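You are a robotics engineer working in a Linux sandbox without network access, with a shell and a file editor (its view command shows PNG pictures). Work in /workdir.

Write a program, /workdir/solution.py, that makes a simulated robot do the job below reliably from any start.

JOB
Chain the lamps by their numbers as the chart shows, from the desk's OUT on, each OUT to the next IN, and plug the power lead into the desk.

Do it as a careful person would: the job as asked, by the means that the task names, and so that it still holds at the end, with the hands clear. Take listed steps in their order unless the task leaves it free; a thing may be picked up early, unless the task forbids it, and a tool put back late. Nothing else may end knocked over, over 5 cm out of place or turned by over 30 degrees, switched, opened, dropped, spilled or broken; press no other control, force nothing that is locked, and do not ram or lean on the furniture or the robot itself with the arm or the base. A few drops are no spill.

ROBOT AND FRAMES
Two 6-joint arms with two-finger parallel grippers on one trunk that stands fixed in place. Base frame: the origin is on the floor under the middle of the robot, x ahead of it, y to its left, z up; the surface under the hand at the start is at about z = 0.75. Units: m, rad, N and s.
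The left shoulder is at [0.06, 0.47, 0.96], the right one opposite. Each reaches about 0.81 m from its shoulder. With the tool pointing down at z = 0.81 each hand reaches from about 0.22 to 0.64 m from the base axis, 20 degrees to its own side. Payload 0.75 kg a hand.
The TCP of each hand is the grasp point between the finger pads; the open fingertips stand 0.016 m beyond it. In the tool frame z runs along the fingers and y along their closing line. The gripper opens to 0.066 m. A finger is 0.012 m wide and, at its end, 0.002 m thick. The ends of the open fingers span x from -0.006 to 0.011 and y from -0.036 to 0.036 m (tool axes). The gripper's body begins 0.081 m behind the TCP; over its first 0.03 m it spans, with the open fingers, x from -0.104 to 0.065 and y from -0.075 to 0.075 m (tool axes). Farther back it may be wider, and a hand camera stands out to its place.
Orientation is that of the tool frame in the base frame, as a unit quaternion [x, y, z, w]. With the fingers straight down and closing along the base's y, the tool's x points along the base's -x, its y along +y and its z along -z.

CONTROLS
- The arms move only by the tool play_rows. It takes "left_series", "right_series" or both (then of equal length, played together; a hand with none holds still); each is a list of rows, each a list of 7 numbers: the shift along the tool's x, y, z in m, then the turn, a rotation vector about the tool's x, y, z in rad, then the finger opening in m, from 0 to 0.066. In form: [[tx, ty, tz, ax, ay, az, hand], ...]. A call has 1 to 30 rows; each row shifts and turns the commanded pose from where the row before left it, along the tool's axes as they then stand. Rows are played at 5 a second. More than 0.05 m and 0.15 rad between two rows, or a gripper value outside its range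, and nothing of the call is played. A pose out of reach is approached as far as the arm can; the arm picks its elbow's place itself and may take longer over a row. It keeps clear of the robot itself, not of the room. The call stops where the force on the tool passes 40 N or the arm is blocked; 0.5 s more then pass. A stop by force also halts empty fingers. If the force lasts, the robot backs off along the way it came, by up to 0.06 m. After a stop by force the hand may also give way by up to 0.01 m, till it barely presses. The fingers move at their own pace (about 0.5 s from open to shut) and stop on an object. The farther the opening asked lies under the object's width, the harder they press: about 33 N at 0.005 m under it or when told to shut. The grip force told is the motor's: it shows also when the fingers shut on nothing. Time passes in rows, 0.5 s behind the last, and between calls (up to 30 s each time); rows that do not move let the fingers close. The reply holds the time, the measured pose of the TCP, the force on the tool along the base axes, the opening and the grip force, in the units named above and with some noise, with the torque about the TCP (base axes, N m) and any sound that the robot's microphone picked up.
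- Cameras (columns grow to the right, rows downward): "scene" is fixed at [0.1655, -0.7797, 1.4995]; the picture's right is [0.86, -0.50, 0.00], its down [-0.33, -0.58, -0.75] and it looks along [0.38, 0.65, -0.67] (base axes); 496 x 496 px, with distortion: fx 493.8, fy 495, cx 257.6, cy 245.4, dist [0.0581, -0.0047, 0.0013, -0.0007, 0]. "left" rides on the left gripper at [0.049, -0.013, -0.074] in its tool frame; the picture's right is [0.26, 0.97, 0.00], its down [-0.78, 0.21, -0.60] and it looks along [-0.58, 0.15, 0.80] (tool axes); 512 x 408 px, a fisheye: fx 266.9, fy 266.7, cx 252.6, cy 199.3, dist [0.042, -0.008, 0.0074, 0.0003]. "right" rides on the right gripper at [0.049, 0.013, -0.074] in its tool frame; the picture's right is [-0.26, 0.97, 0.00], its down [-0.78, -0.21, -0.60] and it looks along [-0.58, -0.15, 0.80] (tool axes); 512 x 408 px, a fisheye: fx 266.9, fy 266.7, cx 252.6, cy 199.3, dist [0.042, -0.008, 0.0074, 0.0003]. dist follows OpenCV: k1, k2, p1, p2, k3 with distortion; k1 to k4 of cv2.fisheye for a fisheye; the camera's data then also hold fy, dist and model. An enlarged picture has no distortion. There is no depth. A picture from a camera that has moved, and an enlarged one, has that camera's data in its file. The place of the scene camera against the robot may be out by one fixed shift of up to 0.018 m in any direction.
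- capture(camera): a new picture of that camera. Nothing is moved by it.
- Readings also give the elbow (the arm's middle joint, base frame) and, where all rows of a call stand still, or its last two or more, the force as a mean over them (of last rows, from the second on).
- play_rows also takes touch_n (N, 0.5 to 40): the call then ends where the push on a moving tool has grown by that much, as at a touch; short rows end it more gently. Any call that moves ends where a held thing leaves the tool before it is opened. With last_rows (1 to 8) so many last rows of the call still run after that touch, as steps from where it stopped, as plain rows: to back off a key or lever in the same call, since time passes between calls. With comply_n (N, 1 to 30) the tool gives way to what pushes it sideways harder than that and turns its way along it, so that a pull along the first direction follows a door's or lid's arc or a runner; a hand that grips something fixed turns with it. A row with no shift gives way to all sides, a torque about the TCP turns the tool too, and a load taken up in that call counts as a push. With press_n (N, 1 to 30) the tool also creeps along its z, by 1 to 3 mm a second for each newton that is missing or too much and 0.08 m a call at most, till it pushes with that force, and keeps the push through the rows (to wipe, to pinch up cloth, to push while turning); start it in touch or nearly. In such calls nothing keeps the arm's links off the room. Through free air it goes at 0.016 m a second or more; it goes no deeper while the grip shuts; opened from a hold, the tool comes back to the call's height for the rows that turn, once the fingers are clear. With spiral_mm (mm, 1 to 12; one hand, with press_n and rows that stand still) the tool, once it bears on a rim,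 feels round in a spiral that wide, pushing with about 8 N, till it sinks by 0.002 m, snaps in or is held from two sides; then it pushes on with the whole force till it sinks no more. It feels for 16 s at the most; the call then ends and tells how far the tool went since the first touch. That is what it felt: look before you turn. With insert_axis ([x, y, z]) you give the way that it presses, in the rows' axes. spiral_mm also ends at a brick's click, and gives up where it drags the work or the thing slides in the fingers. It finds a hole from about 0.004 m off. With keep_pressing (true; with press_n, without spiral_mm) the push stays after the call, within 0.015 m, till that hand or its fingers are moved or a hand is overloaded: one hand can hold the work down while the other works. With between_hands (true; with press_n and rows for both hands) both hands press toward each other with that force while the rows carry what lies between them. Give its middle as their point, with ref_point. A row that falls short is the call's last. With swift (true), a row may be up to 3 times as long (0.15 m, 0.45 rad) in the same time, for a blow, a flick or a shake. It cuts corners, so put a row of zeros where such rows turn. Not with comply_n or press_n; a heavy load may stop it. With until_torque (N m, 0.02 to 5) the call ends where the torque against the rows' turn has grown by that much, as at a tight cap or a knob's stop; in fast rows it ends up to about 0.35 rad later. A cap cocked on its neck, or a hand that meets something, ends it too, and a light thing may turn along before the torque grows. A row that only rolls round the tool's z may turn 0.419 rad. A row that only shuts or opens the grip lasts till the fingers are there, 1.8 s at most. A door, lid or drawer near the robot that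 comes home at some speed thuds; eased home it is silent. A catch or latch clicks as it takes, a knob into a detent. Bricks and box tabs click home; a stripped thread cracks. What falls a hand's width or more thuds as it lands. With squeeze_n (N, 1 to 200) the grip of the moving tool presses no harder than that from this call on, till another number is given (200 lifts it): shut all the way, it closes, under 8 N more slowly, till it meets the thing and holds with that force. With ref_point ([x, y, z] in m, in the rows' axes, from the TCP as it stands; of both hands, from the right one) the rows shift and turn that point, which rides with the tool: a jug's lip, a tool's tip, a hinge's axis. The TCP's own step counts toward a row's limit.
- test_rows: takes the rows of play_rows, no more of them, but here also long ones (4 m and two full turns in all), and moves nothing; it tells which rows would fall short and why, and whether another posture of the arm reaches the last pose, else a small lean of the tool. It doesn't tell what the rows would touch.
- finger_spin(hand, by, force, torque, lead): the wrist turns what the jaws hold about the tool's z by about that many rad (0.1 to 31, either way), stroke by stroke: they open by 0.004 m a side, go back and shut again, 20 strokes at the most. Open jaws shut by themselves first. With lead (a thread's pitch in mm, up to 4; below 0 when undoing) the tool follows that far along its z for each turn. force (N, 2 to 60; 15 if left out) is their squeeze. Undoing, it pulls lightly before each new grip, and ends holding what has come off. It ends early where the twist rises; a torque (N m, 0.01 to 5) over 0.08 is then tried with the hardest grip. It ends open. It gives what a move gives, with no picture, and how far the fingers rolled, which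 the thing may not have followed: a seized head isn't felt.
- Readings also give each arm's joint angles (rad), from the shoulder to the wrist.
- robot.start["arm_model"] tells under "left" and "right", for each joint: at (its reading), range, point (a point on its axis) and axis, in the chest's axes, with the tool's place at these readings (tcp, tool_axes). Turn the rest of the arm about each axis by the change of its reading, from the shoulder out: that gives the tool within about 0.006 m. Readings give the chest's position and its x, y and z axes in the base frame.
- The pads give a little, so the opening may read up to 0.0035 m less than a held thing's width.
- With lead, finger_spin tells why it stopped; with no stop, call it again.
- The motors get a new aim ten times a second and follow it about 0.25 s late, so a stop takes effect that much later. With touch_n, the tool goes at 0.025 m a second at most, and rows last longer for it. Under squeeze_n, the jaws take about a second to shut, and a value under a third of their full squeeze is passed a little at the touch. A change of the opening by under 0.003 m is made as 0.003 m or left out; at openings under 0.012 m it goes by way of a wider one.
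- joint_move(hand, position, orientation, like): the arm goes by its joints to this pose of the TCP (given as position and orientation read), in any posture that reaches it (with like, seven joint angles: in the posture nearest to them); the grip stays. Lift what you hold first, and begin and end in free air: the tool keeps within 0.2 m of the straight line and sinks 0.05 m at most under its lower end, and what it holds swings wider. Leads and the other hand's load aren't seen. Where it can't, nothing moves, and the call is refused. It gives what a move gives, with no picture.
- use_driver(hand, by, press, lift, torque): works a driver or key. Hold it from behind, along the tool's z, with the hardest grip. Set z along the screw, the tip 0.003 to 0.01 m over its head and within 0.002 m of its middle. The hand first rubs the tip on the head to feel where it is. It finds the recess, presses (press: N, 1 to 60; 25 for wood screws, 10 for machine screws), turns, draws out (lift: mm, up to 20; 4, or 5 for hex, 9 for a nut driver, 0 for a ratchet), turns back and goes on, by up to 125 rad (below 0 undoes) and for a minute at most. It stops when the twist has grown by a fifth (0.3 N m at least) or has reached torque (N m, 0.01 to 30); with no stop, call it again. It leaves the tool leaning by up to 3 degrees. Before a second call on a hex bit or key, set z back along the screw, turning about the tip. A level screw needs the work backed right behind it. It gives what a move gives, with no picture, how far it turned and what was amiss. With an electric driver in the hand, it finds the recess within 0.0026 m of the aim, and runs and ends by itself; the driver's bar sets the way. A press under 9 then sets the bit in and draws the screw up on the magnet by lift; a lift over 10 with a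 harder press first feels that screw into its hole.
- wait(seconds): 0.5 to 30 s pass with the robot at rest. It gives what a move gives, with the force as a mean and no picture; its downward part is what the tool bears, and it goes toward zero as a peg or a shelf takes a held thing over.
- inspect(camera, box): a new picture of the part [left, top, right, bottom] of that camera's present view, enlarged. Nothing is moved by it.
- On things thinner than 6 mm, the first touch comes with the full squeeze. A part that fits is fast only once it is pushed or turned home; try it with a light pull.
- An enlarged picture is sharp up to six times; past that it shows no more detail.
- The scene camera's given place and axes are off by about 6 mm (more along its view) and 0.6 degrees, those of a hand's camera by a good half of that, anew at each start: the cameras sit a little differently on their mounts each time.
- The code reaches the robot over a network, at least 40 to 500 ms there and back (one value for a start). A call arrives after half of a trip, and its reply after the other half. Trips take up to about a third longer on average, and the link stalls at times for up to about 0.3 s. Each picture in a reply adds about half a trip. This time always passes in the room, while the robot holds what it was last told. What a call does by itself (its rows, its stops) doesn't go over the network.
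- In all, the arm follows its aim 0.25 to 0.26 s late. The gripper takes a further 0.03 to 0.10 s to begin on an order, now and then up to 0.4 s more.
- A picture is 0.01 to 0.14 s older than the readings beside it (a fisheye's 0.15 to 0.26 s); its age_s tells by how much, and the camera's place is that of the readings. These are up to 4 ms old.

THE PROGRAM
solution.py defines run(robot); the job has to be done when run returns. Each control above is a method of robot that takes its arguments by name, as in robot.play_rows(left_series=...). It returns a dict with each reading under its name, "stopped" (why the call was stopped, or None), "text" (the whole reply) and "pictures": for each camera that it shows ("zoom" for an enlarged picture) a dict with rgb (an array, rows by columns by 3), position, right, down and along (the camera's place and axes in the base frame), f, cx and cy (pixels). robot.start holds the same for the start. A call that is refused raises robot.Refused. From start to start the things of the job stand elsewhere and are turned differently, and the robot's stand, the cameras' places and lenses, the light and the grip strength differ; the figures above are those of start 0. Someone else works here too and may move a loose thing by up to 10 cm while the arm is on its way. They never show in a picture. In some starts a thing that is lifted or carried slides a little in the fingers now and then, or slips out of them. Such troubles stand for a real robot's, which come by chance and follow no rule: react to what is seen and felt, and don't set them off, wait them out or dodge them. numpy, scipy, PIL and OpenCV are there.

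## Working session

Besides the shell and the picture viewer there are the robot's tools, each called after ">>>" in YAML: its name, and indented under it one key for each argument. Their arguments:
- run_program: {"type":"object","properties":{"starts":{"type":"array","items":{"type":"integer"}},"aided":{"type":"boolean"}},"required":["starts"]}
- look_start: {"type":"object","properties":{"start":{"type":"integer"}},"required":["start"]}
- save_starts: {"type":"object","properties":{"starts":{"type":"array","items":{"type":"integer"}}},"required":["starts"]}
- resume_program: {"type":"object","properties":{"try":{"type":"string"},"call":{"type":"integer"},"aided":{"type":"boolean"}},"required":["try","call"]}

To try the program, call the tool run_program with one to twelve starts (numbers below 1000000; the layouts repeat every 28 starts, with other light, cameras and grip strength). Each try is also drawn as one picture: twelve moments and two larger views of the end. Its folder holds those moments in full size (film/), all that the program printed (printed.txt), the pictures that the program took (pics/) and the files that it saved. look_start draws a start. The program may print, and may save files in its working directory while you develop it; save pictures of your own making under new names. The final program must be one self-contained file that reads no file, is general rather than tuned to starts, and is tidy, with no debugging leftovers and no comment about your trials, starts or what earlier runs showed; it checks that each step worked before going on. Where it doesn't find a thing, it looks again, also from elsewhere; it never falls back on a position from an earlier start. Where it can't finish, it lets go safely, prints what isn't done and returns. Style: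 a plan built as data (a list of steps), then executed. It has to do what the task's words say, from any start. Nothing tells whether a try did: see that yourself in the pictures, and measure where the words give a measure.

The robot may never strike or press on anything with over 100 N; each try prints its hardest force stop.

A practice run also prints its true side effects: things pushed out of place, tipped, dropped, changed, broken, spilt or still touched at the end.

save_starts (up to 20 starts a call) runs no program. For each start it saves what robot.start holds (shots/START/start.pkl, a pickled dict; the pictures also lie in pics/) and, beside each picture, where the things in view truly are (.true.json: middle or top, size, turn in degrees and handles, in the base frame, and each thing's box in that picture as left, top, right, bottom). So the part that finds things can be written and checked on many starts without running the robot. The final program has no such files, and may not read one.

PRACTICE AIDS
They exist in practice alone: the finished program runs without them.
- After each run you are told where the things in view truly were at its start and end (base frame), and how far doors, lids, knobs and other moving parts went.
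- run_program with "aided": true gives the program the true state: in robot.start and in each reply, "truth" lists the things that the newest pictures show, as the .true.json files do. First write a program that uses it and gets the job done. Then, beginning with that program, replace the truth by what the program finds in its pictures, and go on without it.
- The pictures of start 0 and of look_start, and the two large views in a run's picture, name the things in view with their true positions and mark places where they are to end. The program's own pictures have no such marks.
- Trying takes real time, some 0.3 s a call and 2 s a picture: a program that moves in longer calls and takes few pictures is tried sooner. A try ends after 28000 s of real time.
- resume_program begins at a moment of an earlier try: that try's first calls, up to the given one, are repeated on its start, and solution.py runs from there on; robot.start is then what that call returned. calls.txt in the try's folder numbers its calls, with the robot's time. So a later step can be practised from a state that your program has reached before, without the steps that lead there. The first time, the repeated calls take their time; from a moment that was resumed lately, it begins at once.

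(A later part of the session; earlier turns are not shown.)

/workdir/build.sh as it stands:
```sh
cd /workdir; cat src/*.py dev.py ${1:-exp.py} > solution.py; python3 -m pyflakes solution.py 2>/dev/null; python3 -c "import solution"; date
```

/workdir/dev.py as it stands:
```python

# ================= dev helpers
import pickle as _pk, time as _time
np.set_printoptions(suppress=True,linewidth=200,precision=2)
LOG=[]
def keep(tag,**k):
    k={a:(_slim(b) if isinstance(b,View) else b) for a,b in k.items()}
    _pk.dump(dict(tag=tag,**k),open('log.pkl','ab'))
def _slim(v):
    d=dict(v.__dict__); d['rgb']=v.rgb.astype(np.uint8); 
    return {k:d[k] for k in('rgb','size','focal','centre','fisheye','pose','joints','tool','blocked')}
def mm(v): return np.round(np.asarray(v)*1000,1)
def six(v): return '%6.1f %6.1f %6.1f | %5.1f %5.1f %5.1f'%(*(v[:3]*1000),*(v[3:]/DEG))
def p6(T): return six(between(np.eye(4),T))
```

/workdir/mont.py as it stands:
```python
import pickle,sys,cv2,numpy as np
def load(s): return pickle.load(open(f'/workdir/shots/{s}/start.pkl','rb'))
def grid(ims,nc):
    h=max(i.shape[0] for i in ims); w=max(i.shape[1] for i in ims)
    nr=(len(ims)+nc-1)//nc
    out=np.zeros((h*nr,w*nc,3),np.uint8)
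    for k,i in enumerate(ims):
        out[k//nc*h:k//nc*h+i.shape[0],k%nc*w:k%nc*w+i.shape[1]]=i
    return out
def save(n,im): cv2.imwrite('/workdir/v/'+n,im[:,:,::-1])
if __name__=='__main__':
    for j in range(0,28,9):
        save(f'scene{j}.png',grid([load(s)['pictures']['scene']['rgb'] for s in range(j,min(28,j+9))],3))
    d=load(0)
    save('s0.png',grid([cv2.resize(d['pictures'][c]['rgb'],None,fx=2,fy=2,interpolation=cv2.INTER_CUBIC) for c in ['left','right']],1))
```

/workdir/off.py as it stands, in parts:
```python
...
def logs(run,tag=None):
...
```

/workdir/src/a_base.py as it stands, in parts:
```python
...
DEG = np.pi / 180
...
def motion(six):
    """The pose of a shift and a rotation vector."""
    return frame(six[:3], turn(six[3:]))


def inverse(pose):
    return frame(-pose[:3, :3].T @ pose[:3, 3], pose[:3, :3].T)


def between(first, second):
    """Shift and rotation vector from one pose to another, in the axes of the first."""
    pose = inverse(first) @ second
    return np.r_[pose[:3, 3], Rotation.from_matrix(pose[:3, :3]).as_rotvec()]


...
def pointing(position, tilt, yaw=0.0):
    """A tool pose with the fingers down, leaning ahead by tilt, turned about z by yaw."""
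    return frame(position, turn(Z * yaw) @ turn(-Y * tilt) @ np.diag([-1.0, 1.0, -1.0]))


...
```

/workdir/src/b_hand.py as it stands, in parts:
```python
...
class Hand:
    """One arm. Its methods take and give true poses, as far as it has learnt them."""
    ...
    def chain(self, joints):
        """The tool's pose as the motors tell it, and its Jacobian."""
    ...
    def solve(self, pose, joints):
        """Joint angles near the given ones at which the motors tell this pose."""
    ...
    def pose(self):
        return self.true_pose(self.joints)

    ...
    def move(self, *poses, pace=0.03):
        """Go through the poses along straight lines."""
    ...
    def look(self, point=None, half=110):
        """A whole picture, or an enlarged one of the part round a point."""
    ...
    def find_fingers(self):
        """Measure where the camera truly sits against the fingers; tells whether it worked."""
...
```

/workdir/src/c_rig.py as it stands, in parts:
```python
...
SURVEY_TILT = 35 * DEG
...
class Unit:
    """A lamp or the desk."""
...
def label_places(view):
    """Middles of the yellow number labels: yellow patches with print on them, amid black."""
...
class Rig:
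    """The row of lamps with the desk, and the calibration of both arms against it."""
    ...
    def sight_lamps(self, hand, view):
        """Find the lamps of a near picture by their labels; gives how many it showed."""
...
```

View /workdir/v/a.png

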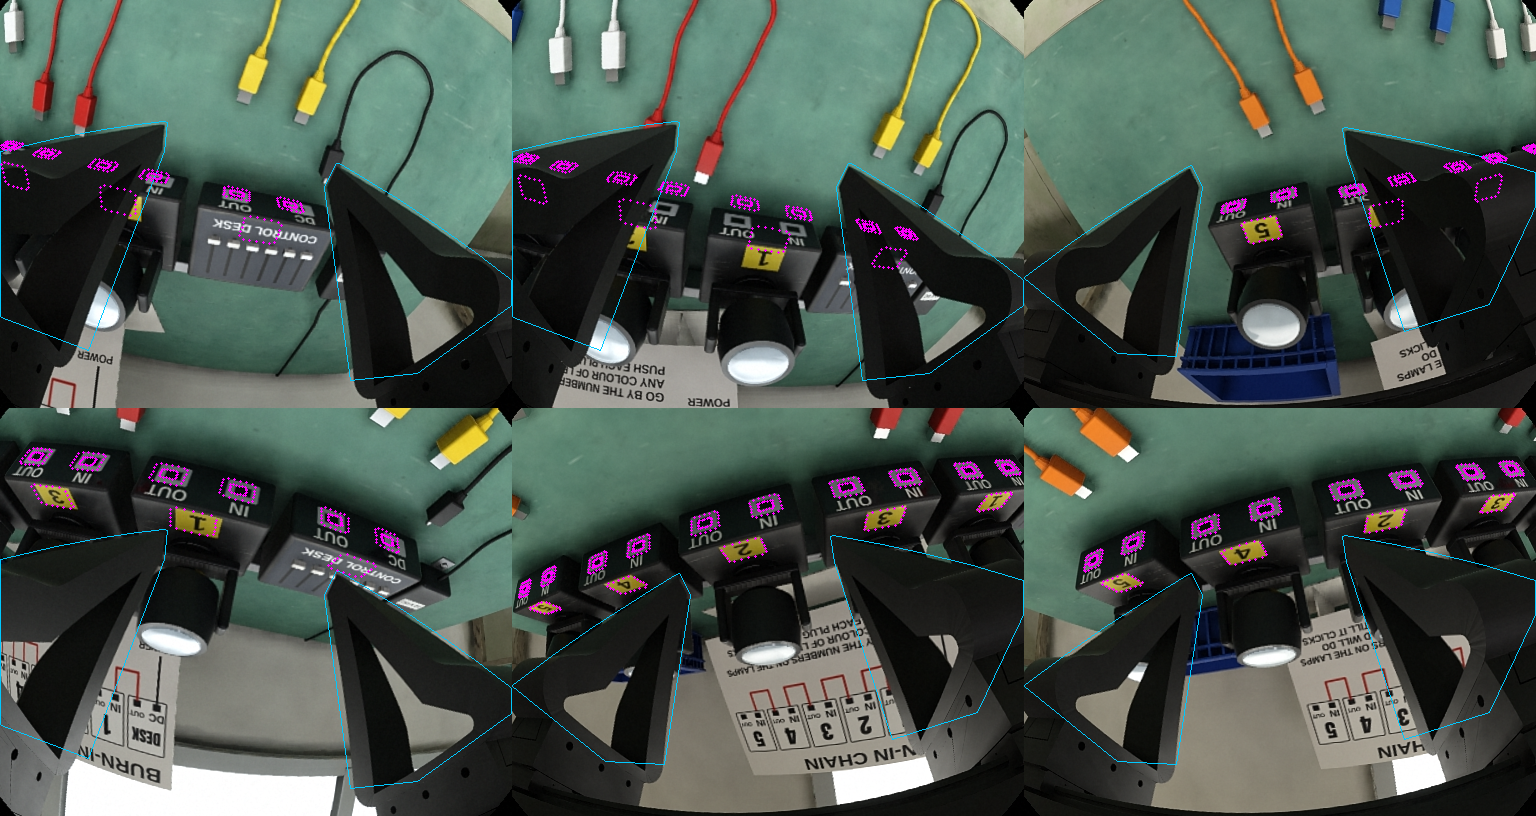

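```bash
cd /workdir; cat > exp.py <<'E'
DIGITS=np.zeros((5,108))
def run(robot):
    hands=[Hand(robot,n) for n in('left','right')]; rig=Rig(hands)
    for h in hands: h.move(pointing((.30,.40*h.side,1.0),0))
    for h in hands:
        h.move(pointing((.27,.16*h.side,.95),0))
        print('fingers',h.find_fingers(),six(between(h.given_mount,h.mount)))
        h.move(pointing((.36,.12*h.side,1.02),30*DEG))
        v=h.look(); L=label_places(v)
        x=np.median([l[0] for l in L])-.02
        for y in ([.08,-.04] if h.side>0 else [-.06,-.22,-.40]):
            h.move(pointing((x-.07,y,.89),SURVEY_TILT)); v=h.look(); n=rig.sight_lamps(h,v); keep('near',view=v,hand=h.name,errors=h.errors,mount=h.mount)
        ys=sorted(u.pose[1,3] for u in rig.units)
        for y in ([ys[-1],ys[-2]] if h.side>0 else [ys[3],ys[1]]):
            for t,yaw in [(30,0),(15,0),(5,0),(-5,0),(-15,0),(-5,0),(5,0),(15,0),(30,35),(30,-35)]:
                h.move(pointing((rig.front-.06+.0015*min(0,t)*-1*0-(.02 if t<10 else 0),y-np.sin(yaw*DEG)*.03,.88),t*DEG,yaw*DEG)); v=h.look(); keep('sweep',view=v,hand=h.name,errors=h.errors,mount=h.mount,t=t,yaw=yaw,force=h.force)
        h.move(pointing((.30,.40*h.side,1.0),0))
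    keep('end',units=[u.pose for u in rig.units],start={k:v for k,v in robot.start.items()})
E
sh build.sh
```

```text
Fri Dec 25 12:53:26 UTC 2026
```

>>> run_program:
  starts: [0,2]

```text
start 0: the program ran to its end; ended at 117 s after 102 calls; force stops 0; side effects: none; picture: runs/010_start0/film.png
truly, at the start (base frame, m): yellow lead middle [0.295, 0.181, 0.753]; yellow plug middle [0.401, 0.199, 0.757], turned -96.0 degrees; yellow plug middle [0.395, 0.143, 0.757], turned -96.0 degrees; red lead middle [0.35, -0.025, 0.753]; red plug middle [0.457, -0.016, 0.757], turned -101.0 degrees; red plug middle [0.447, -0.071, 0.757], turned -101.0 degrees; white lead middle [0.276, -0.152, 0.753]; white plug middle [0.375, -0.113, 0.757], turned -83.0 degrees; white plug middle [0.382, -0.168, 0.757], turned -83.0 degrees; blue lead middle [0.244, -0.232, 0.753]; blue plug middle [0.351, -0.24, 0.757], turned -110.0 degrees; blue plug middle [0.332, -0.293, 0.757], turned -110.0 degrees; orange lead middle [0.303, -0.431, 0.753]; orange plug middle [0.399, -0.384, 0.757], turned -79.0 degrees; orange plug middle [0.41, -0.439, 0.757], turned -79.0 degrees; power lead middle [0.402, 0.298, 0.755]
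truly, at the end (base frame, m): yellow lead middle [0.295, 0.181, 0.753]; yellow plug middle [0.401, 0.199, 0.757], turned -96.0 degrees; yellow plug middle [0.395, 0.143, 0.757], turned -96.0 degrees; red lead middle [0.35, -0.025, 0.753]; red plug middle [0.457, -0.016, 0.757], turned -101.0 degrees; red plug middle [0.447, -0.071, 0.757], turned -101.0 degrees; white lead middle [0.276, -0.152, 0.753]; white plug middle [0.375, -0.113, 0.757], turned -83.0 degrees; white plug middle [0.382, -0.168, 0.757], turned -83.0 degrees; blue lead middle [0.244, -0.232, 0.753]; blue plug middle [0.351, -0.24, 0.757], turned -110.0 degrees; blue plug middle [0.332, -0.293, 0.757], turned -110.0 degrees; orange lead middle [0.303, -0.431, 0.753]; orange plug middle [0.399, -0.384, 0.757], turned -79.0 degrees; orange plug middle [0.41, -0.439, 0.757], turned -79.0 degrees; power lead middle [0.402, 0.298, 0.755]
fingers True    1.7   -0.7    2.5 |   0.1  -0.1  -0.1
fingers True    2.4    0.2   -8.9 |   0.1   0.0   0.3

start 2: the program crashed; ended at 46 s after 51 calls; force stops 0; side effects: none; picture: runs/010_start2/film.png
truly, at the start (base frame, m): yellow lead middle [0.369, 0.207, 0.753]; yellow plug middle [0.476, 0.195, 0.757], turned -112.0 degrees; yellow plug middle [0.455, 0.143, 0.757], turned -112.0 degrees; red lead middle [0.394, 0.069, 0.753]; red plug middle [0.501, 0.057, 0.757], turned -112.0 degrees; red plug middle [0.48, 0.005, 0.757], turned -112.0 degrees; white lead middle [0.342, -0.108, 0.753]; white plug middle [0.417, -0.031, 0.757], turned -59.0 degrees; white plug middle [0.446, -0.079, 0.757], turned -59.0 degrees; blue lead middle [0.32, -0.21, 0.753]; blue plug middle [0.421, -0.172, 0.757], turned -85.0 degrees;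 blue plug middle [0.426, -0.228, 0.757], turned -85.0 degrees; orange lead middle [0.368, -0.36, 0.753]; orange plug middle [0.466, -0.317, 0.757], turned -81.0 degrees; orange plug middle [0.475, -0.372, 0.757], turned -81.0 degrees; power lead middle [0.445, 0.348, 0.755]
truly, at the end (base frame, m): yellow lead middle [0.369, 0.207, 0.753]; yellow plug middle [0.476, 0.195, 0.757], turned -112.0 degrees; yellow plug middle [0.455, 0.143, 0.757], turned -112.0 degrees; red lead middle [0.394, 0.069, 0.753]; red plug middle [0.501, 0.057, 0.757], turned -112.0 degrees; red plug middle [0.48, 0.005, 0.757], turned -112.0 degrees; white lead middle [0.342, -0.108, 0.753]; white plug middle [0.417, -0.031, 0.757], turned -59.0 degrees; white plug middle [0.446, -0.079, 0.757], turned -59.0 degrees; blue lead middle [0.32, -0.21, 0.753]; blue plug middle [0.421, -0.172, 0.757], turned -85.0 degrees; blue plug middle [0.426, -0.228, 0.757], turned -85.0 degrees; orange lead middle [0.368, -0.36, 0.753]; orange plug middle [0.466, -0.317, 0.757], turned -81.0 degrees; orange plug middle [0.475, -0.372, 0.757], turned -81.0 degrees; power lead middle [0.445, 0.348, 0.755]
fingers True    2.1   -1.1   -5.4 |   0.1   0.0  -0.3
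Traceback (most recent call last):
  File "solution.py", line 694, in run
    h.move(pointing((.30,.40*h.side,1.0),0))
    ~~~~~~^^^^^^^^^^^^^^^^^^^^^^^^^^^^^^^^^^
  File "solution.py", line 380, in move
    raise Failure(f"the {self.name} arm was stopped: {stopped}")
<run_path>.Failure: the left arm was stopped: stopped in row 16 (left hand): the arm was blocked; the commanded pose is now the measured one
```

```bash
cd /workdir; cat > s1.py <<'E'
from off import *
DIGITS=np.zeros((5,108))
import off; off.DIGITS=DIGITS
class FR: pass
OUT={}
for run in sys.argv[1:]:
    E=logs(run); end=E[-1]; r=FR(); r.start=end['start']; H={n:Hand(r,n) for n in('left','right')}; U=end['units']; OUT[run]=[]
    for e in E[:-1]:
        h=H[e['hand']]; h.mount=e['mount']; v=e['view']
        class R2(Rig):
            def record(s,hand,view,fits): s.fits=fits
        rig=R2([h]); rig.fits=[]
        for u in U: rig.units.append(Unit(u))
        rig.sight_lamps(h,v)
        if not rig.fits: print(e['hand'],e.get('t'),'none'); continue
        # joint fit of camera
        from scipy.optimize import least_squares
        def res(x):
            C=v.pose@motion(x); return np.concatenate([f.weights@between(C@inverse(v.pose)@f.pose,u.pose)-f.target for u,f in rig.fits])
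        C=v.pose@motion(least_squares(res,np.zeros(6),x_scale=1e-2).x); T=C@inverse(h.mount)
        q=h.solve(T,v.joints); Tr=h.chain(v.joints)[0]
        OUT[run].append((e['hand'],v.joints,T,len(rig.fits)))
        print(e['hand'][0],'%4s %4s'%(e.get('t'),e.get('yaw')),len(rig.fits),'tool',six(between(Tr,T)),' dq',((q-v.joints)/DEG).round(1),'q',v.joints.round(2))
pickle.dump(OUT,open('sweep.pkl','wb'))
E
python3 s1.py 010_start0 010_start2
```

```text
l None None 2 tool   -3.6    2.7   -2.6 |  -2.2  -0.1  -0.8  dq [ 0.2  0.5 -1.7  0.1  3.2  0.3] q [ 1.01  0.5   1.56 -0.69  0.86  1.41]
l None None 2 tool   -2.0    3.6   -4.4 |  -2.3   0.0  -1.3  dq [ 0.2  0.9 -2.7 -0.3  3.9  0.7] q [ 1.12  0.9   0.85 -0.59  1.16  1.3 ]
l   30    0 2 tool   -1.3    3.1   -2.5 |  -2.4   0.3  -0.8  dq [ 0.2  0.6 -1.8 -0.1  3.5  0.6] q [ 0.98  0.63  1.35 -0.53  0.89  1.24]
l   15    0 1 tool    1.1    3.4   -1.9 |  -3.0   0.9  -1.0  dq [ 0.3  1.3 -2.9 -0.9  4.6  1.4] q [ 0.91  0.7   1.15 -0.21  1.1   0.96]
l    5    0 1 tool    2.2    4.3   -2.3 |  -3.1   1.2  -1.0  dq [ 0.3  1.4 -3.  -1.   4.8  1.5] q [ 0.89  0.73  1.07 -0.05  1.25  0.89]
l   -5    0 1 tool    3.0    4.2   -1.2 |  -3.6   1.0  -1.8  dq [ 0.5  2.  -4.  -1.7  5.3  2.5] q [0.84 0.84 0.86 0.08 1.46 0.81]
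l  -15    0 1 tool    3.9    4.0   -0.3 |  -3.8   1.1  -2.4  dq [ 0.6  4.4 -8.6 -1.5  7.6  3.5] q [0.79 1.01 0.56 0.2  1.72 0.8 ]
l   -5    0 1 tool    3.6    3.9   -1.5 |  -3.4   0.8  -1.6  dq [ 0.6  1.7 -3.6 -1.6  4.9  2.4] q [0.84 0.86 0.85 0.08 1.47 0.81]
l    5    0 1 tool    1.6    4.2   -2.1 |  -3.2   1.3  -1.1  dq [ 0.2  1.6 -3.4 -1.   5.1  1.4] q [ 0.89  0.74  1.05 -0.06  1.27  0.88]
l   15    0 1 tool    1.3    3.4   -1.8 |  -2.9   1.0  -1.1  dq [ 0.3  1.3 -2.9 -0.8  4.6  1.4] q [ 0.91  0.71  1.13 -0.21  1.12  0.96]
l   30   35 1 tool   -3.0    3.5   -4.8 |  -2.5  -1.1  -1.7  dq [ 0.3  1.7 -4.1 -0.7  4.8  0.8] q [ 1.04  0.94  0.77 -0.52  1.45  1.68]
l   30  -35 1 tool    3.9   -0.9    0.5 |  -1.3   2.4  -0.4  dq [ 0.6  0.7 -1.6 -0.7  3.7  1.4] q [ 0.86  0.48  1.61 -0.21  0.51  0.39]
l   30    0 1 tool   11.0   11.8    5.3 |  -4.2   1.6  -0.5  dq [ 0.3  1.8 -2.1 -0.4  4.9  0.6] q [ 1.11  1.16  0.36 -0.45  1.36  1.11]
left 15 none
left 5 none
l   -5    0 1 tool    4.7    8.2   -1.5 |  -3.5   0.9  -2.4  dq [  0.3   8.  -16.4  -1.   11.7   3. ] q [0.97 1.15 0.32 0.07 1.69 0.96]
l  -15    0 1 tool    6.4    8.7   -5.7 |  -2.8   0.4  -2.3  dq [ 0.3 -2.2  3.2 -1.3  1.5  2. ] q [0.93 1.19 0.2  0.2  1.84 0.94]
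l   -5    0 1 tool    5.0    7.9   -6.1 |  -2.5   0.7  -2.1  dq [ 0.2 -0.7  0.2 -0.8  3.   2.2] q [0.96 1.2  0.22 0.11 1.76 0.96]
left 5 none
l   15    0 1 tool  -11.3   -6.4  -35.5 |   2.1  -2.6  -3.0  dq [ 0.3 -5.8  5.  -1.1 -2.4  3.1] q [ 1.02  1.24  0.1  -0.17  1.63  0.97]
left 30 none
l   30  -35 2 tool    3.6    0.2   -1.8 |  -1.7   2.2  -0.9  dq [ 0.4  1.1 -2.8 -0.6  4.5  1.4] q [ 1.    0.88  0.94 -0.2   0.87  0.46]
r None None 2 tool   -2.5   -1.8   -4.8 |   2.1  -1.3  -4.8  dq [ 0.8  0.2 -0.9 -1.7  2.9 -3.5] q [ 1.05  0.53  1.51 -0.69  0.89  1.44]
r None None 2 tool   -0.7   -0.9   -2.6 |   2.1  -1.0  -5.5  dq [ 1.2  0.2 -0.5 -2.1  2.9 -2.9] q [ 0.8   0.17  2.11 -0.8   0.54  1.51]
r None None 2 tool    3.7   -0.8   -1.1 |   1.8   1.0  -5.8  dq [ 1.4 -0.  -0.3 -2.7  3.  -2.2] q [ 0.27 -0.11  2.46 -0.65  0.2   0.96]
r   30    0 2 tool    0.2   -2.3   -2.9 |   2.3  -1.2  -5.1  dq [ 0.9  0.3 -0.6 -2.4  2.6 -2.8] q [ 0.96  0.51  1.54 -0.54  0.82  1.36]
r   15    0 1 tool    3.0   -4.9   -1.0 |   2.8  -0.7  -4.6  dq [ 0.9  0.2 -0.2 -2.6  2.3 -2.5] q [ 0.88  0.58  1.35 -0.18  1.01  1.03]
r    5    0 1 tool    3.2   -5.4   -0.1 |   3.3  -0.5  -4.2  dq [ 0.9  0.4 -0.6 -2.6  2.6 -2.4] q [ 0.85  0.61  1.28 -0.02  1.16  0.93]
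r   -5    0 1 tool    4.3   -6.9    1.8 |   3.2  -0.6  -4.0  dq [ 0.9 -0.2  0.5 -2.7  1.5 -2.6] q [0.8  0.69 1.13 0.11 1.34 0.85]
r  -15    0 1 tool    4.6   -7.5    3.1 |   3.4  -0.6  -3.5  dq [ 0.9 -0.5  1.1 -2.7  1.1 -2.7] q [0.76 0.8  0.95 0.23 1.54 0.8 ]
r   -5    0 1 tool    4.0   -7.0    1.4 |   3.3  -0.4  -4.0  dq [ 0.8  0.   0.1 -2.6  2.  -2.6] q [0.81 0.7  1.13 0.11 1.34 0.84]
r    5    0 1 tool    4.3   -6.6    0.9 |   3.0  -0.9  -4.6  dq [ 1.  -0.2  0.7 -2.8  1.3 -2.5] q [ 0.86  0.62  1.28 -0.02  1.16  0.93]
r   15    0 1 tool    3.3   -5.6   -0.9 |   2.6  -0.7  -4.8  dq [ 0.8 -0.1  0.3 -2.6  1.8 -2.7] q [ 0.88  0.59  1.35 -0.18  1.01  1.03]
r   30   35 2 tool    6.8    2.5   -0.2 |   1.6   1.6  -5.5  dq [ 1.2  0.2 -0.3 -3.   2.5 -1.9] q [ 0.82  0.39  1.76 -0.18  0.45  0.44]
right 30 none
r   30    0 2 tool    3.3   -1.8   -1.4 |   2.2   0.7  -6.2  dq [ 1.1  0.1 -0.4 -2.2  2.9 -3.2] q [ 0.44  0.04  2.27 -0.53  0.36  0.99]
r   15    0 1 tool    6.0   -3.3   -0.1 |   2.3   1.3  -5.5  dq [ 0.9  0.1 -0.1 -2.6  2.3 -2.6] q [ 0.38  0.12  2.08 -0.09  0.66  0.53]
r    5    0 1 tool    6.3   -3.7    0.1 |   2.8   1.3  -5.0  dq [ 1.1  0.1 -0.2 -2.9  2.3 -2.1] q [0.36 0.15 2.03 0.03 0.84 0.43]
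r   -5    0 1 tool    5.9   -5.1    0.7 |   3.1   1.6  -4.6  dq [ 0.9  0.3 -0.3 -2.6  2.4 -2.5] q [0.33 0.24 1.89 0.1  1.05 0.36]
r  -15    0 1 tool    6.7   -5.4    1.8 |   3.4   1.2  -4.0  dq [ 1.   0.   0.2 -2.7  1.8 -2.2] q [0.31 0.34 1.76 0.15 1.26 0.32]
r   -5    0 1 tool    5.5   -5.2   -0.2 |   2.9   1.8  -4.6  dq [ 0.7  0.4 -0.6 -2.4  2.9 -2.8] q [0.33 0.23 1.89 0.09 1.06 0.37]
r    5    0 1 tool    5.8   -3.0   -0.2 |   3.0   1.5  -4.7  dq [ 1.2  0.4 -0.6 -3.   2.8 -1.6] q [0.36 0.14 2.02 0.03 0.85 0.43]
r   15    0 1 tool    5.9   -2.7   -0.1 |   2.5   1.1  -5.4  dq [ 1.1  0.1 -0.1 -3.1  2.3 -1.9] q [ 0.38  0.11  2.09 -0.08  0.65  0.52]
r   30   35 2 tool    6.9   10.7    0.7 |  -1.3   2.2  -5.8  dq [ 1.3 -0.1  0.1 -3.7  1.9 -1.2] q [ 0.18  0.02  2.3   0.66  0.36 -0.89]
right 30 noneTraceback (most recent call last):
  File "/workdir/s1.py", line 7, in <module>
    E=logs(run); end=E[-1]; r=FR(); r.start=end['start']; H={n:Hand(r,n) for n in('left','right')}; U=end['units']; OUT[run]=[]
                                            ~~~^^^^^^^^^
KeyError: 'start'
```

```bash
cd /workdir && ls && cat build.sh && cat src/a_base.py
```

```text
ba.py
ba2.py
ba3.py
ba_init.pkl
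ba_out.pkl
build.sh
dev.py
exp.py
f1.py
f2.py
k1.py
k2.py
k3.py
k4.py
k5.py
kin.py
lib0.py
m1.py
m2.py
mont.py
off.py
pics
runs
s1.py
shots
solution.py
src
start0
v
cd /workdir; cat src/*.py dev.py ${1:-exp.py} > solution.py; python3 -m pyflakes solution.py 2>/dev/null; python3 -c "import solution"; date
"""Chain the lamps from the desk's OUT by their numbers, then plug in the power lead.

Everything is found with the hand cameras. Lamps, plugs and fingertips are located by
fitting their known outlines to edges in the pictures. The lamps also serve as the gauge
on which each arm learns how far its true pose lies from its readings.
"""
from dataclasses import dataclass, field
from itertools import product

import cv2
import numpy as np
from scipy.ndimage import gaussian_filter1d, map_coordinates
from scipy.optimize import linear_sum_assignment
from scipy.spatial.transform import Rotation

MM = 0.001
DEG = np.pi / 180
X, Y, Z = np.eye(3)
BENCH = 0.75
WIDE_OPEN = 66 * MM


class Failure(Exception):
    """A step didn't work; the message says why."""


# ---------------------------------------------------------------- geometry

def turn(vector):
    return cv2.Rodrigues(np.asarray(vector, float))[0]


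def frame(position=(0, 0, 0), rotation=np.eye(3)):
    pose = np.eye(4)
    pose[:3, :3], pose[:3, 3] = rotation, position
    return pose


def motion(six):
    """The pose of a shift and a rotation vector."""
    return frame(six[:3], turn(six[3:]))


def inverse(pose):
    return frame(-pose[:3, :3].T @ pose[:3, 3], pose[:3, :3].T)


def between(first, second):
    """Shift and rotation vector from one pose to another, in the axes of the first."""
    pose = inverse(first) @ second
    return np.r_[pose[:3, 3], Rotation.from_matrix(pose[:3, :3]).as_rotvec()]


def place(pose, points):
    return np.asarray(points) @ pose[:3, :3].T + pose[:3, 3]


def shifted(pose, shift):
    return frame(pose[:3, 3] + shift, pose[:3, :3])


def level(position, yaw=0.0):
    return frame(position, turn(Z * yaw))


def heading(pose):
    return np.arctan2(pose[1, 0], pose[0, 0])


def pointing(position, tilt, yaw=0.0):
    """A tool pose with the fingers down, leaning ahead by tilt, turned about z by yaw."""
    return frame(position, turn(Z * yaw) @ turn(-Y * tilt) @ np.diag([-1.0, 1.0, -1.0]))


def unit_vector(vector):
    return vector / np.linalg.norm(vector, axis=-1, keepdims=True)


def corners(low, high):
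    return np.array(list(product(*zip(low, high))))


# ---------------------------------------------------------------- pictures

def sample(image, pixels):
    """Interpolated values of a one-channel image at pixels given as column, row."""
    return map_coordinates(image, [pixels[..., 1], pixels[..., 0]], order=1, mode="nearest")


class View:
    """A picture with the pose of its camera and of the tool that carries it."""

    def __init__(self, picture):
        self.rgb = np.asarray(picture["rgb"], np.float32)
        self.grey = self.rgb.mean(axis=2)
        self.size = np.array(self.grey.shape[::-1])
        self.focal = np.array([picture["f"], picture.get("fy", picture["f"])])
        self.centre = np.array([picture["cx"], picture["cy"]])
        self.fisheye = np.array(picture["dist"]) if picture.get("model") == "fisheye" else None
        axes = np.column_stack([picture[name] for name in ("right", "down", "along")])
        self.pose = frame(picture["position"], Rotation.from_matrix(axes).as_matrix())
        self.joints = self.tool = self.blocked = None

    @property
    def eye(self):
        return self.pose[:3, 3]

    def project(self, points):
        local = place(inverse(self.pose), points)
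        across, depth = local[..., :2], local[..., 2:]
        if self.fisheye is None:
            return across / np.maximum(depth, MM) * self.focal + self.centre
        radius = np.maximum(np.linalg.norm(across, axis=-1, keepdims=True), 1e-9)
        angle = np.arctan2(radius, depth)
        bent = angle * np.polyval(np.r_[self.fisheye[::-1], 1], angle ** 2)
        return across / radius * bent * self.focal + self.centre

    def on_level(self, pixels, height):
        """Where the rays through these pixels meet a level plane."""
        across = (np.asarray(pixels, float) - self.centre) / self.focal
        if self.fisheye is not None:
            across = cv2.fisheye.undistortPoints(across[None], np.eye(3), self.fisheye)[0]
        rays = np.c_[across, np.ones(len(across))] @ self.pose[:3, :3].T
        return self.eye + rays * ((height - self.eye[2]) / np.minimum(rays[:, 2:], -1e-3))

    def shows(self, pixels, border=4):
        """Which pixels lie in the picture and not behind a finger."""
        inside = np.all((pixels > border) & (pixels < self.size - 1 - border), axis=-1)
        return inside & (sample(self.blocked, pixels) == 0)

    def outline(self, points):
        """Mask of the convex body that has these corners."""
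        mask = np.zeros(self.grey.shape, np.uint8)
        pixels = np.clip(self.project(points), -4000, 4000)
        cv2.fillConvexPoly(mask, cv2.convexHull(np.round(pixels).astype(np.int32)), 1)
        return mask


# ---------------------------------------------------------------- fitting outlines to edges
# An outline is an array with one row for each sample: its point, the edge's direction
# there, and the direction in which the picture's value is to fall.

def segment(start, end, falling, count, span=0.75):
    start, end = np.asarray(start, float), np.asarray(end, float)
    shares = 0.5 + np.linspace(-span, span, count)[:, None] / 2
    rest = np.r_[unit_vector(end - start), falling]
    return np.c_[start + (end - start) * shares, np.tile(rest, (count, 1))]


def rectangle(centre, first, second, sign=1, count=5):
    """A rectangle with these half sides, bright inside (sign 1) or dark inside (-1)."""
    sides = ((first, second), (-first, second), (second, first), (-second, first))
    return np.vstack([segment(centre + out - along, centre + out + along,
                              sign * unit_vector(out), count) for out, along in sides])


def edge_normals(view, pose, edges):
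    """Pixels of an outline's samples, their normals, and the pixels a millimetre along these."""
    pixels = view.project(place(pose, edges[:, :3]))
    tangent = view.project(place(pose, edges[:, :3] + edges[:, 3:6] * MM)) - pixels
    falling = view.project(place(pose, edges[:, :3] + edges[:, 6:9] * MM)) - pixels
    normals = unit_vector(np.c_[-tangent[:, 1], tangent[:, 0]] + 1e-12)
    scale = np.sum(normals * falling, axis=1)
    return pixels, normals * np.sign(scale)[:, None], np.abs(scale)


def find_edges(image, pixels, normals, reach, least):
    """The steepest fall of the image along each normal, and whether it is a clear one."""
    extent = np.ceil(reach.max()) + 3
    offsets = np.arange(-extent, extent + 0.1, 0.5)
    profiles = sample(image, pixels[:, None] + normals[:, None] * offsets[:, None])
    fall = -2 * gaussian_filter1d(profiles, 1.6, axis=1, order=1)
    nearness = 1 - 0.3 * (offsets / reach[:, None]) ** 2
    best = np.where(np.abs(offsets) <= reach[:, None], fall * nearness, -1e3).argmax(axis=1)
    before, peak, after = (fall[np.arange(len(best)), best + step] for step in (-1, 0, 1))
    bend = np.minimum(before - 2 * peak + after, -1e-6)
    found = offsets[best] + 0.5 * np.clip(0.5 * (before - after) / bend, -1, 1)
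    clear = (peak > least) & (peak >= before - 0.3) & (peak >= after - 0.3)
    return pixels + normals * found[:, None], clear


def best_shift(view, image, pose, edges, shifts, depth=1.5 * MM, enough=50):
    """The pose, among some shifted ones, whose outline shows most contrast, and that contrast."""
    points = place(pose, edges[:, :3])[None] + shifts[:, None]
    across = edges[:, 6:9] @ pose[:3, :3].T * depth
    high, low = view.project(points - across), view.project(points + across)
    contrast = np.clip(sample(image, high) - sample(image, low), -enough, enough) / enough
    scores = np.mean(contrast * (view.shows(high) & view.shows(low)), axis=1)
    return shifted(pose, shifts[scores.argmax()]), scores.max()


@dataclass
class Fit:
    pose: np.ndarray
    agreeing: np.ndarray    # which samples lie on an edge
    visible: np.ndarray     # which samples the picture could show
    weights: np.ndarray     # the picture alone asks for weights @ between(pose, x) = target
    target: np.ndarray

    @property
    def share(self):
        return self.agreeing.sum() / max(self.visible.sum(), 1)


def fit_outline(view, image, pose, outline, spread, reaches, prior=None, least=4.0):
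    """Refine a pose till outline(pose) lies on the image's edges.

    spread gives the standard deviations round the prior pose, along and about its axes;
    reaches gives, round by round, how many millimetres off an edge is looked for.
    """
    prior = pose if prior is None else prior
    stiffness = np.diag(1 / np.asarray(spread, float))
    for reach in reaches:
        edges = outline(pose)
        pixels, normals, scale = edge_normals(view, pose, edges)
        visible = view.shows(pixels) & (scale > 0.25)
        window = np.clip(scale * reach, 1.5, 40)
        found, clear = find_edges(image, pixels, normals, window, least)
        noise = np.maximum(0.6, 0.2 * scale)
        for _ in range(3):
            points = edges[:, :3]
            pixels = view.project(place(pose, points))
            miss = np.sum((found - pixels) * normals, axis=1)
            slope = np.column_stack([
                np.sum((view.project(place(pose, points + axis * 1e-5)) - pixels) * normals, axis=1)
                for axis in (X, Y, Z)]) / 1e-5
            trust = (visible & clear) / (1 + (miss / (0.4 * window)) ** 2) / noise
            rows = np.c_[slope, np.cross(points, slope)] * trust[:, None]
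            change = np.linalg.lstsq(np.vstack([rows, stiffness]),
                                     np.r_[miss * trust, -stiffness @ between(prior, pose)],
                                     rcond=None)[0]
            pose = pose @ motion(change)
    basis, weights = np.linalg.qr(rows)
    agreeing = visible & clear & (np.abs(miss) < np.maximum(1.0, 0.5 * scale))
    return Fit(pose, agreeing, visible, weights, basis.T @ (miss * trust - rows @ change))
```

```bash
cd /workdir && cat src/b_hand.py
```

```text
# ---------------------------------------------------------------- a hand and its arm

MOVING_JOINTS = [0, 1, 3, 4, 5, 6]
FINGER_END = 16 * MM
FINGER_SPAN = (-1.1 * MM, 9.2 * MM)     # along the tool's x, at the finger's end
FINGER_TAPER = (-0.19, 0.23, 0.34)      # growth ahead, behind and outward, up from its end
# How far a joint's aim may lie from the joint before friction lets it move: middle, half width.
SLACK_MIDDLE = np.array([0.0, -8.0, 3.8, -2.0, -3.0, 0.0]) * 1e-3
SLACK_HALF = np.array([2.5, 14.3, 7.3, 2.5, 3.5, 2.0]) * 1e-3


def finger_outline(opening):
    (ahead, behind), (lead, trail, flare) = FINGER_SPAN, FINGER_TAPER
    parts = []
    for side in (1, -1):
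        front = np.array([ahead, side * opening / 2, FINGER_END])
        back = np.array([behind, side * opening / 2, FINGER_END])
        parts += [segment(front, back, -Z, 6, 0.6),
                  segment(front, front + np.array([lead, 0, -1]) * 24 * MM, side * Y, 8),
                  segment(back, back + np.array([trail, side * flare, -1]) * 24 * MM, -X, 8)]
    return np.vstack(parts)


def finger_body(opening, side, length, margin):
    """Corners of a finger's sections from its end up, grown by a margin."""
    (ahead, behind), (lead, trail, flare) = FINGER_SPAN, FINGER_TAPER
    sections = []
    for up in np.linspace(0, length, 6):
        low = (ahead + lead * up - margin, opening / 2 - margin, FINGER_END - up)
        high = (behind + trail * up + margin, opening / 2 + flare * up + margin,
                FINGER_END - up + margin)
        sections.append(corners(low, high) * (1, side, 1))
    return np.vstack(sections)


class Hand:
    """One arm. Its methods take and give true poses, as far as it has learnt them."""

    def __init__(self, robot, name):
        self.robot, self.name = robot, name
        self.side = 1 if name == "left" else -1
        start, model = robot.start, robot.start["arm_model"][name]
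        chest = frame(start["chest position"], np.array(start["chest axes"]).T)
        self.rest = np.array(model["at"])[MOVING_JOINTS]
        self.limits = np.array(model["range"])[MOVING_JOINTS].T
        self.pivots = place(chest, np.array(model["point"])[MOVING_JOINTS])
        self.axes = unit_vector(np.array(model["axis"])[MOVING_JOINTS]) @ chest[:3, :3].T
        axes = Rotation.from_matrix(np.array(model["tool_axes"]).T).as_matrix()
        self.rest_pose = chest @ frame(model["tcp"], axes)
        self.camera_view = View(start["pictures"][name])
        self.given_mount = inverse(self.rest_pose) @ self.camera_view.pose
        self.mount = self.given_mount
        self.errors = np.zeros(15)      # joint offsets, tool offset, shift of the arm's foot
        self.slack = SLACK_MIDDLE.copy()
        self.aim = self.rest_pose
        self.opening = WIDE_OPEN
        self.note(start)

    # -- kinematics

    def chain(self, joints):
        """The tool's pose as the motors tell it, and its Jacobian."""
        pose, axes, pivots = np.eye(4), [], []
        for axis, pivot, angle in zip(self.axes, self.pivots, joints - self.rest):
            axes.append(pose[:3, :3] @ axis)
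            pivots.append(place(pose, pivot))
            rotation = turn(axis * angle)
            pose = pose @ frame(pivot - rotation @ pivot, rotation)
        pose = pose @ self.rest_pose
        return pose, np.vstack([np.cross(axes, pose[:3, 3] - pivots).T, np.transpose(axes)])

    def solve(self, pose, joints):
        """Joint angles near the given ones at which the motors tell this pose."""
        for _ in range(40):
            reached, jacobian = self.chain(joints)
            miss = (between(reached, pose).reshape(2, 3) @ reached[:3, :3].T).ravel()
            if np.abs(miss).max() < 1e-5:
                break
            change = np.linalg.solve(jacobian.T @ jacobian + 1e-5 * np.eye(6), jacobian.T @ miss)
            joints = joints + change / max(1.0, np.abs(change).max() / 0.3)
        return joints

    def true_pose(self, joints, errors=None):
        errors = self.errors if errors is None else errors
        return shifted(self.chain(joints + errors[:6])[0] @ motion(errors[6:12]), errors[12:])

    def true_joints(self, pose, joints):
        bare = shifted(pose, -self.errors[12:]) @ inverse(motion(self.errors[6:12]))
        return self.solve(bare, joints + self.errors[:6]) - self.errors[:6]

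    @property
    def pose(self):
        return self.true_pose(self.joints)

    def note(self, reply):
        """Take in the readings of a reply."""
        rotation = Rotation.from_quat(reply[f"{self.name}_orientation"]).as_matrix()
        self.joints = self.solve(frame(reply[f"{self.name}_position"], rotation),
                                 np.array(reply[f"{self.name}_joint angles"])[MOVING_JOINTS])
        self.gap = reply[f"{self.name}_finger_gap"]
        self.force = np.array(reply[f"{self.name}_contact_force"])
        self.reply = reply

    # -- moving

    def rows_to(self, aims, pace):
        """Rows that lead the aim along straight lines through these poses."""
        rows = []
        for aim in aims:
            whole = between(self.aim, aim)
            count = int(max(1, np.ceil(np.linalg.norm(whole[:3]) / pace),
                            np.ceil(np.linalg.norm(whole[3:]) / 0.12)))
            rows += [[*(turn(-whole[3:] * index / count) @ whole[:3] / count),
                      *(whole[3:] / count), self.opening] for index in range(count)]
            self.aim = aim
        return rows

    def play(self, rows, **options):
        """Play rows; tells why they were stopped, or None."""
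        for first in range(0, len(rows), 30):
            series = [[float(value) for value in row] for row in rows[first:first + 30]]
            self.note(self.robot.play_rows(**{f"{self.name}_series": series}, **options))
            if self.reply["stopped"]:
                self.aim = self.chain(self.joints)[0]
                return self.reply["stopped"]
        return None

    def lead(self, goal, start):
        """Joint aims that bring the joints from start to goal against their friction."""
        return goal + self.slack + SLACK_HALF * np.tanh((goal - start) / 1.2e-3)

    def move(self, *poses, pace=0.03):
        """Go through the poses along straight lines."""
        aims, joints, last = [], self.joints, self.pose
        for pose in poses:
            whole = between(last, pose)
            for share in np.linspace(0.2, 1, 5):
                before, joints = joints, self.true_joints(last @ motion(whole * share), joints)
            aims.append(self.chain(self.lead(joints, before))[0])
            last = pose
        stopped = self.play(self.rows_to(aims, pace))
        if stopped:
            raise Failure(f"the {self.name} arm was stopped: {stopped}")

    def settle(self, pose, tolerance, point=(0, 0, 0), tries=6):
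        """Correct the pose in small steps till a point of the tool is within the tolerance."""
        for _ in range(tries):
            miss = place(pose, point) - place(self.pose, point)
            askew = np.linalg.norm(between(self.pose, pose)[3:])
            if np.all(np.abs(miss) < tolerance) and askew < DEG:
                return True
            start, goal = self.joints, self.true_joints(pose, self.joints)
            self.play(self.rows_to([self.chain(self.lead(goal, start))[0]], 0.01))
            self.slack += 0.4 * np.clip(goal - self.joints, -0.015, 0.015)
        return False

    def grip(self, opening, rows=1):
        self.opening = opening
        self.play([[0, 0, 0, 0, 0, 0, opening]] * rows)

    # -- seeing

    def look(self, point=None, half=110):
        """A whole picture, or an enlarged one of the part round a point."""
        if point is None:
            view = View(self.robot.capture(camera=self.name)["pictures"][self.name])
        else:
            self.camera_view.pose = self.pose @ self.mount
            middle = np.clip(self.camera_view.project(point), half, self.camera_view.size - half)
            box = [int(value) for value in (*(middle - half), *(middle + half))]
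            view = View(self.robot.inspect(camera=self.name, box=box)["pictures"]["zoom"])
        self.joints = view.joints = self.solve(view.pose @ inverse(self.given_mount), self.joints)
        self.locate(view)
        view.blocked = np.zeros(view.grey.shape, np.uint8)
        for side in (1, -1):
            body = finger_body(self.gap, side, 70 * MM, 0.7 * MM)
            view.blocked |= view.outline(place(view.tool, body))
        return view

    def locate(self, view):
        view.tool = self.true_pose(view.joints)
        view.pose = view.tool @ self.mount

    def find_fingers(self):
        """Measure where the camera truly sits against the fingers; tells whether it worked."""
        view = self.look(place(self.pose, (4 * MM, 0, 8 * MM)), half=135)
        view.blocked[:] = 0
        image, edges = 1.5 * np.minimum(view.rgb.max(axis=2), 110), finger_outline(self.gap)
        edges[:, 6:9] *= 1
        shifts = np.array(list(product(np.arange(-8, 8.1, 1.0), repeat=3))) * MM
        rough = best_shift(view, image, view.tool, edges, shifts, depth=MM)[0]
        fit = fit_outline(view, image, rough, lambda _: edges, [3 * MM] * 3 + [0.2 * DEG] * 3,
                          (1.5, 1, 0.6), prior=view.tool)
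        if fit.share > 0.7:
            self.mount = inverse(fit.pose) @ view.pose
        return fit.share > 0.7
```

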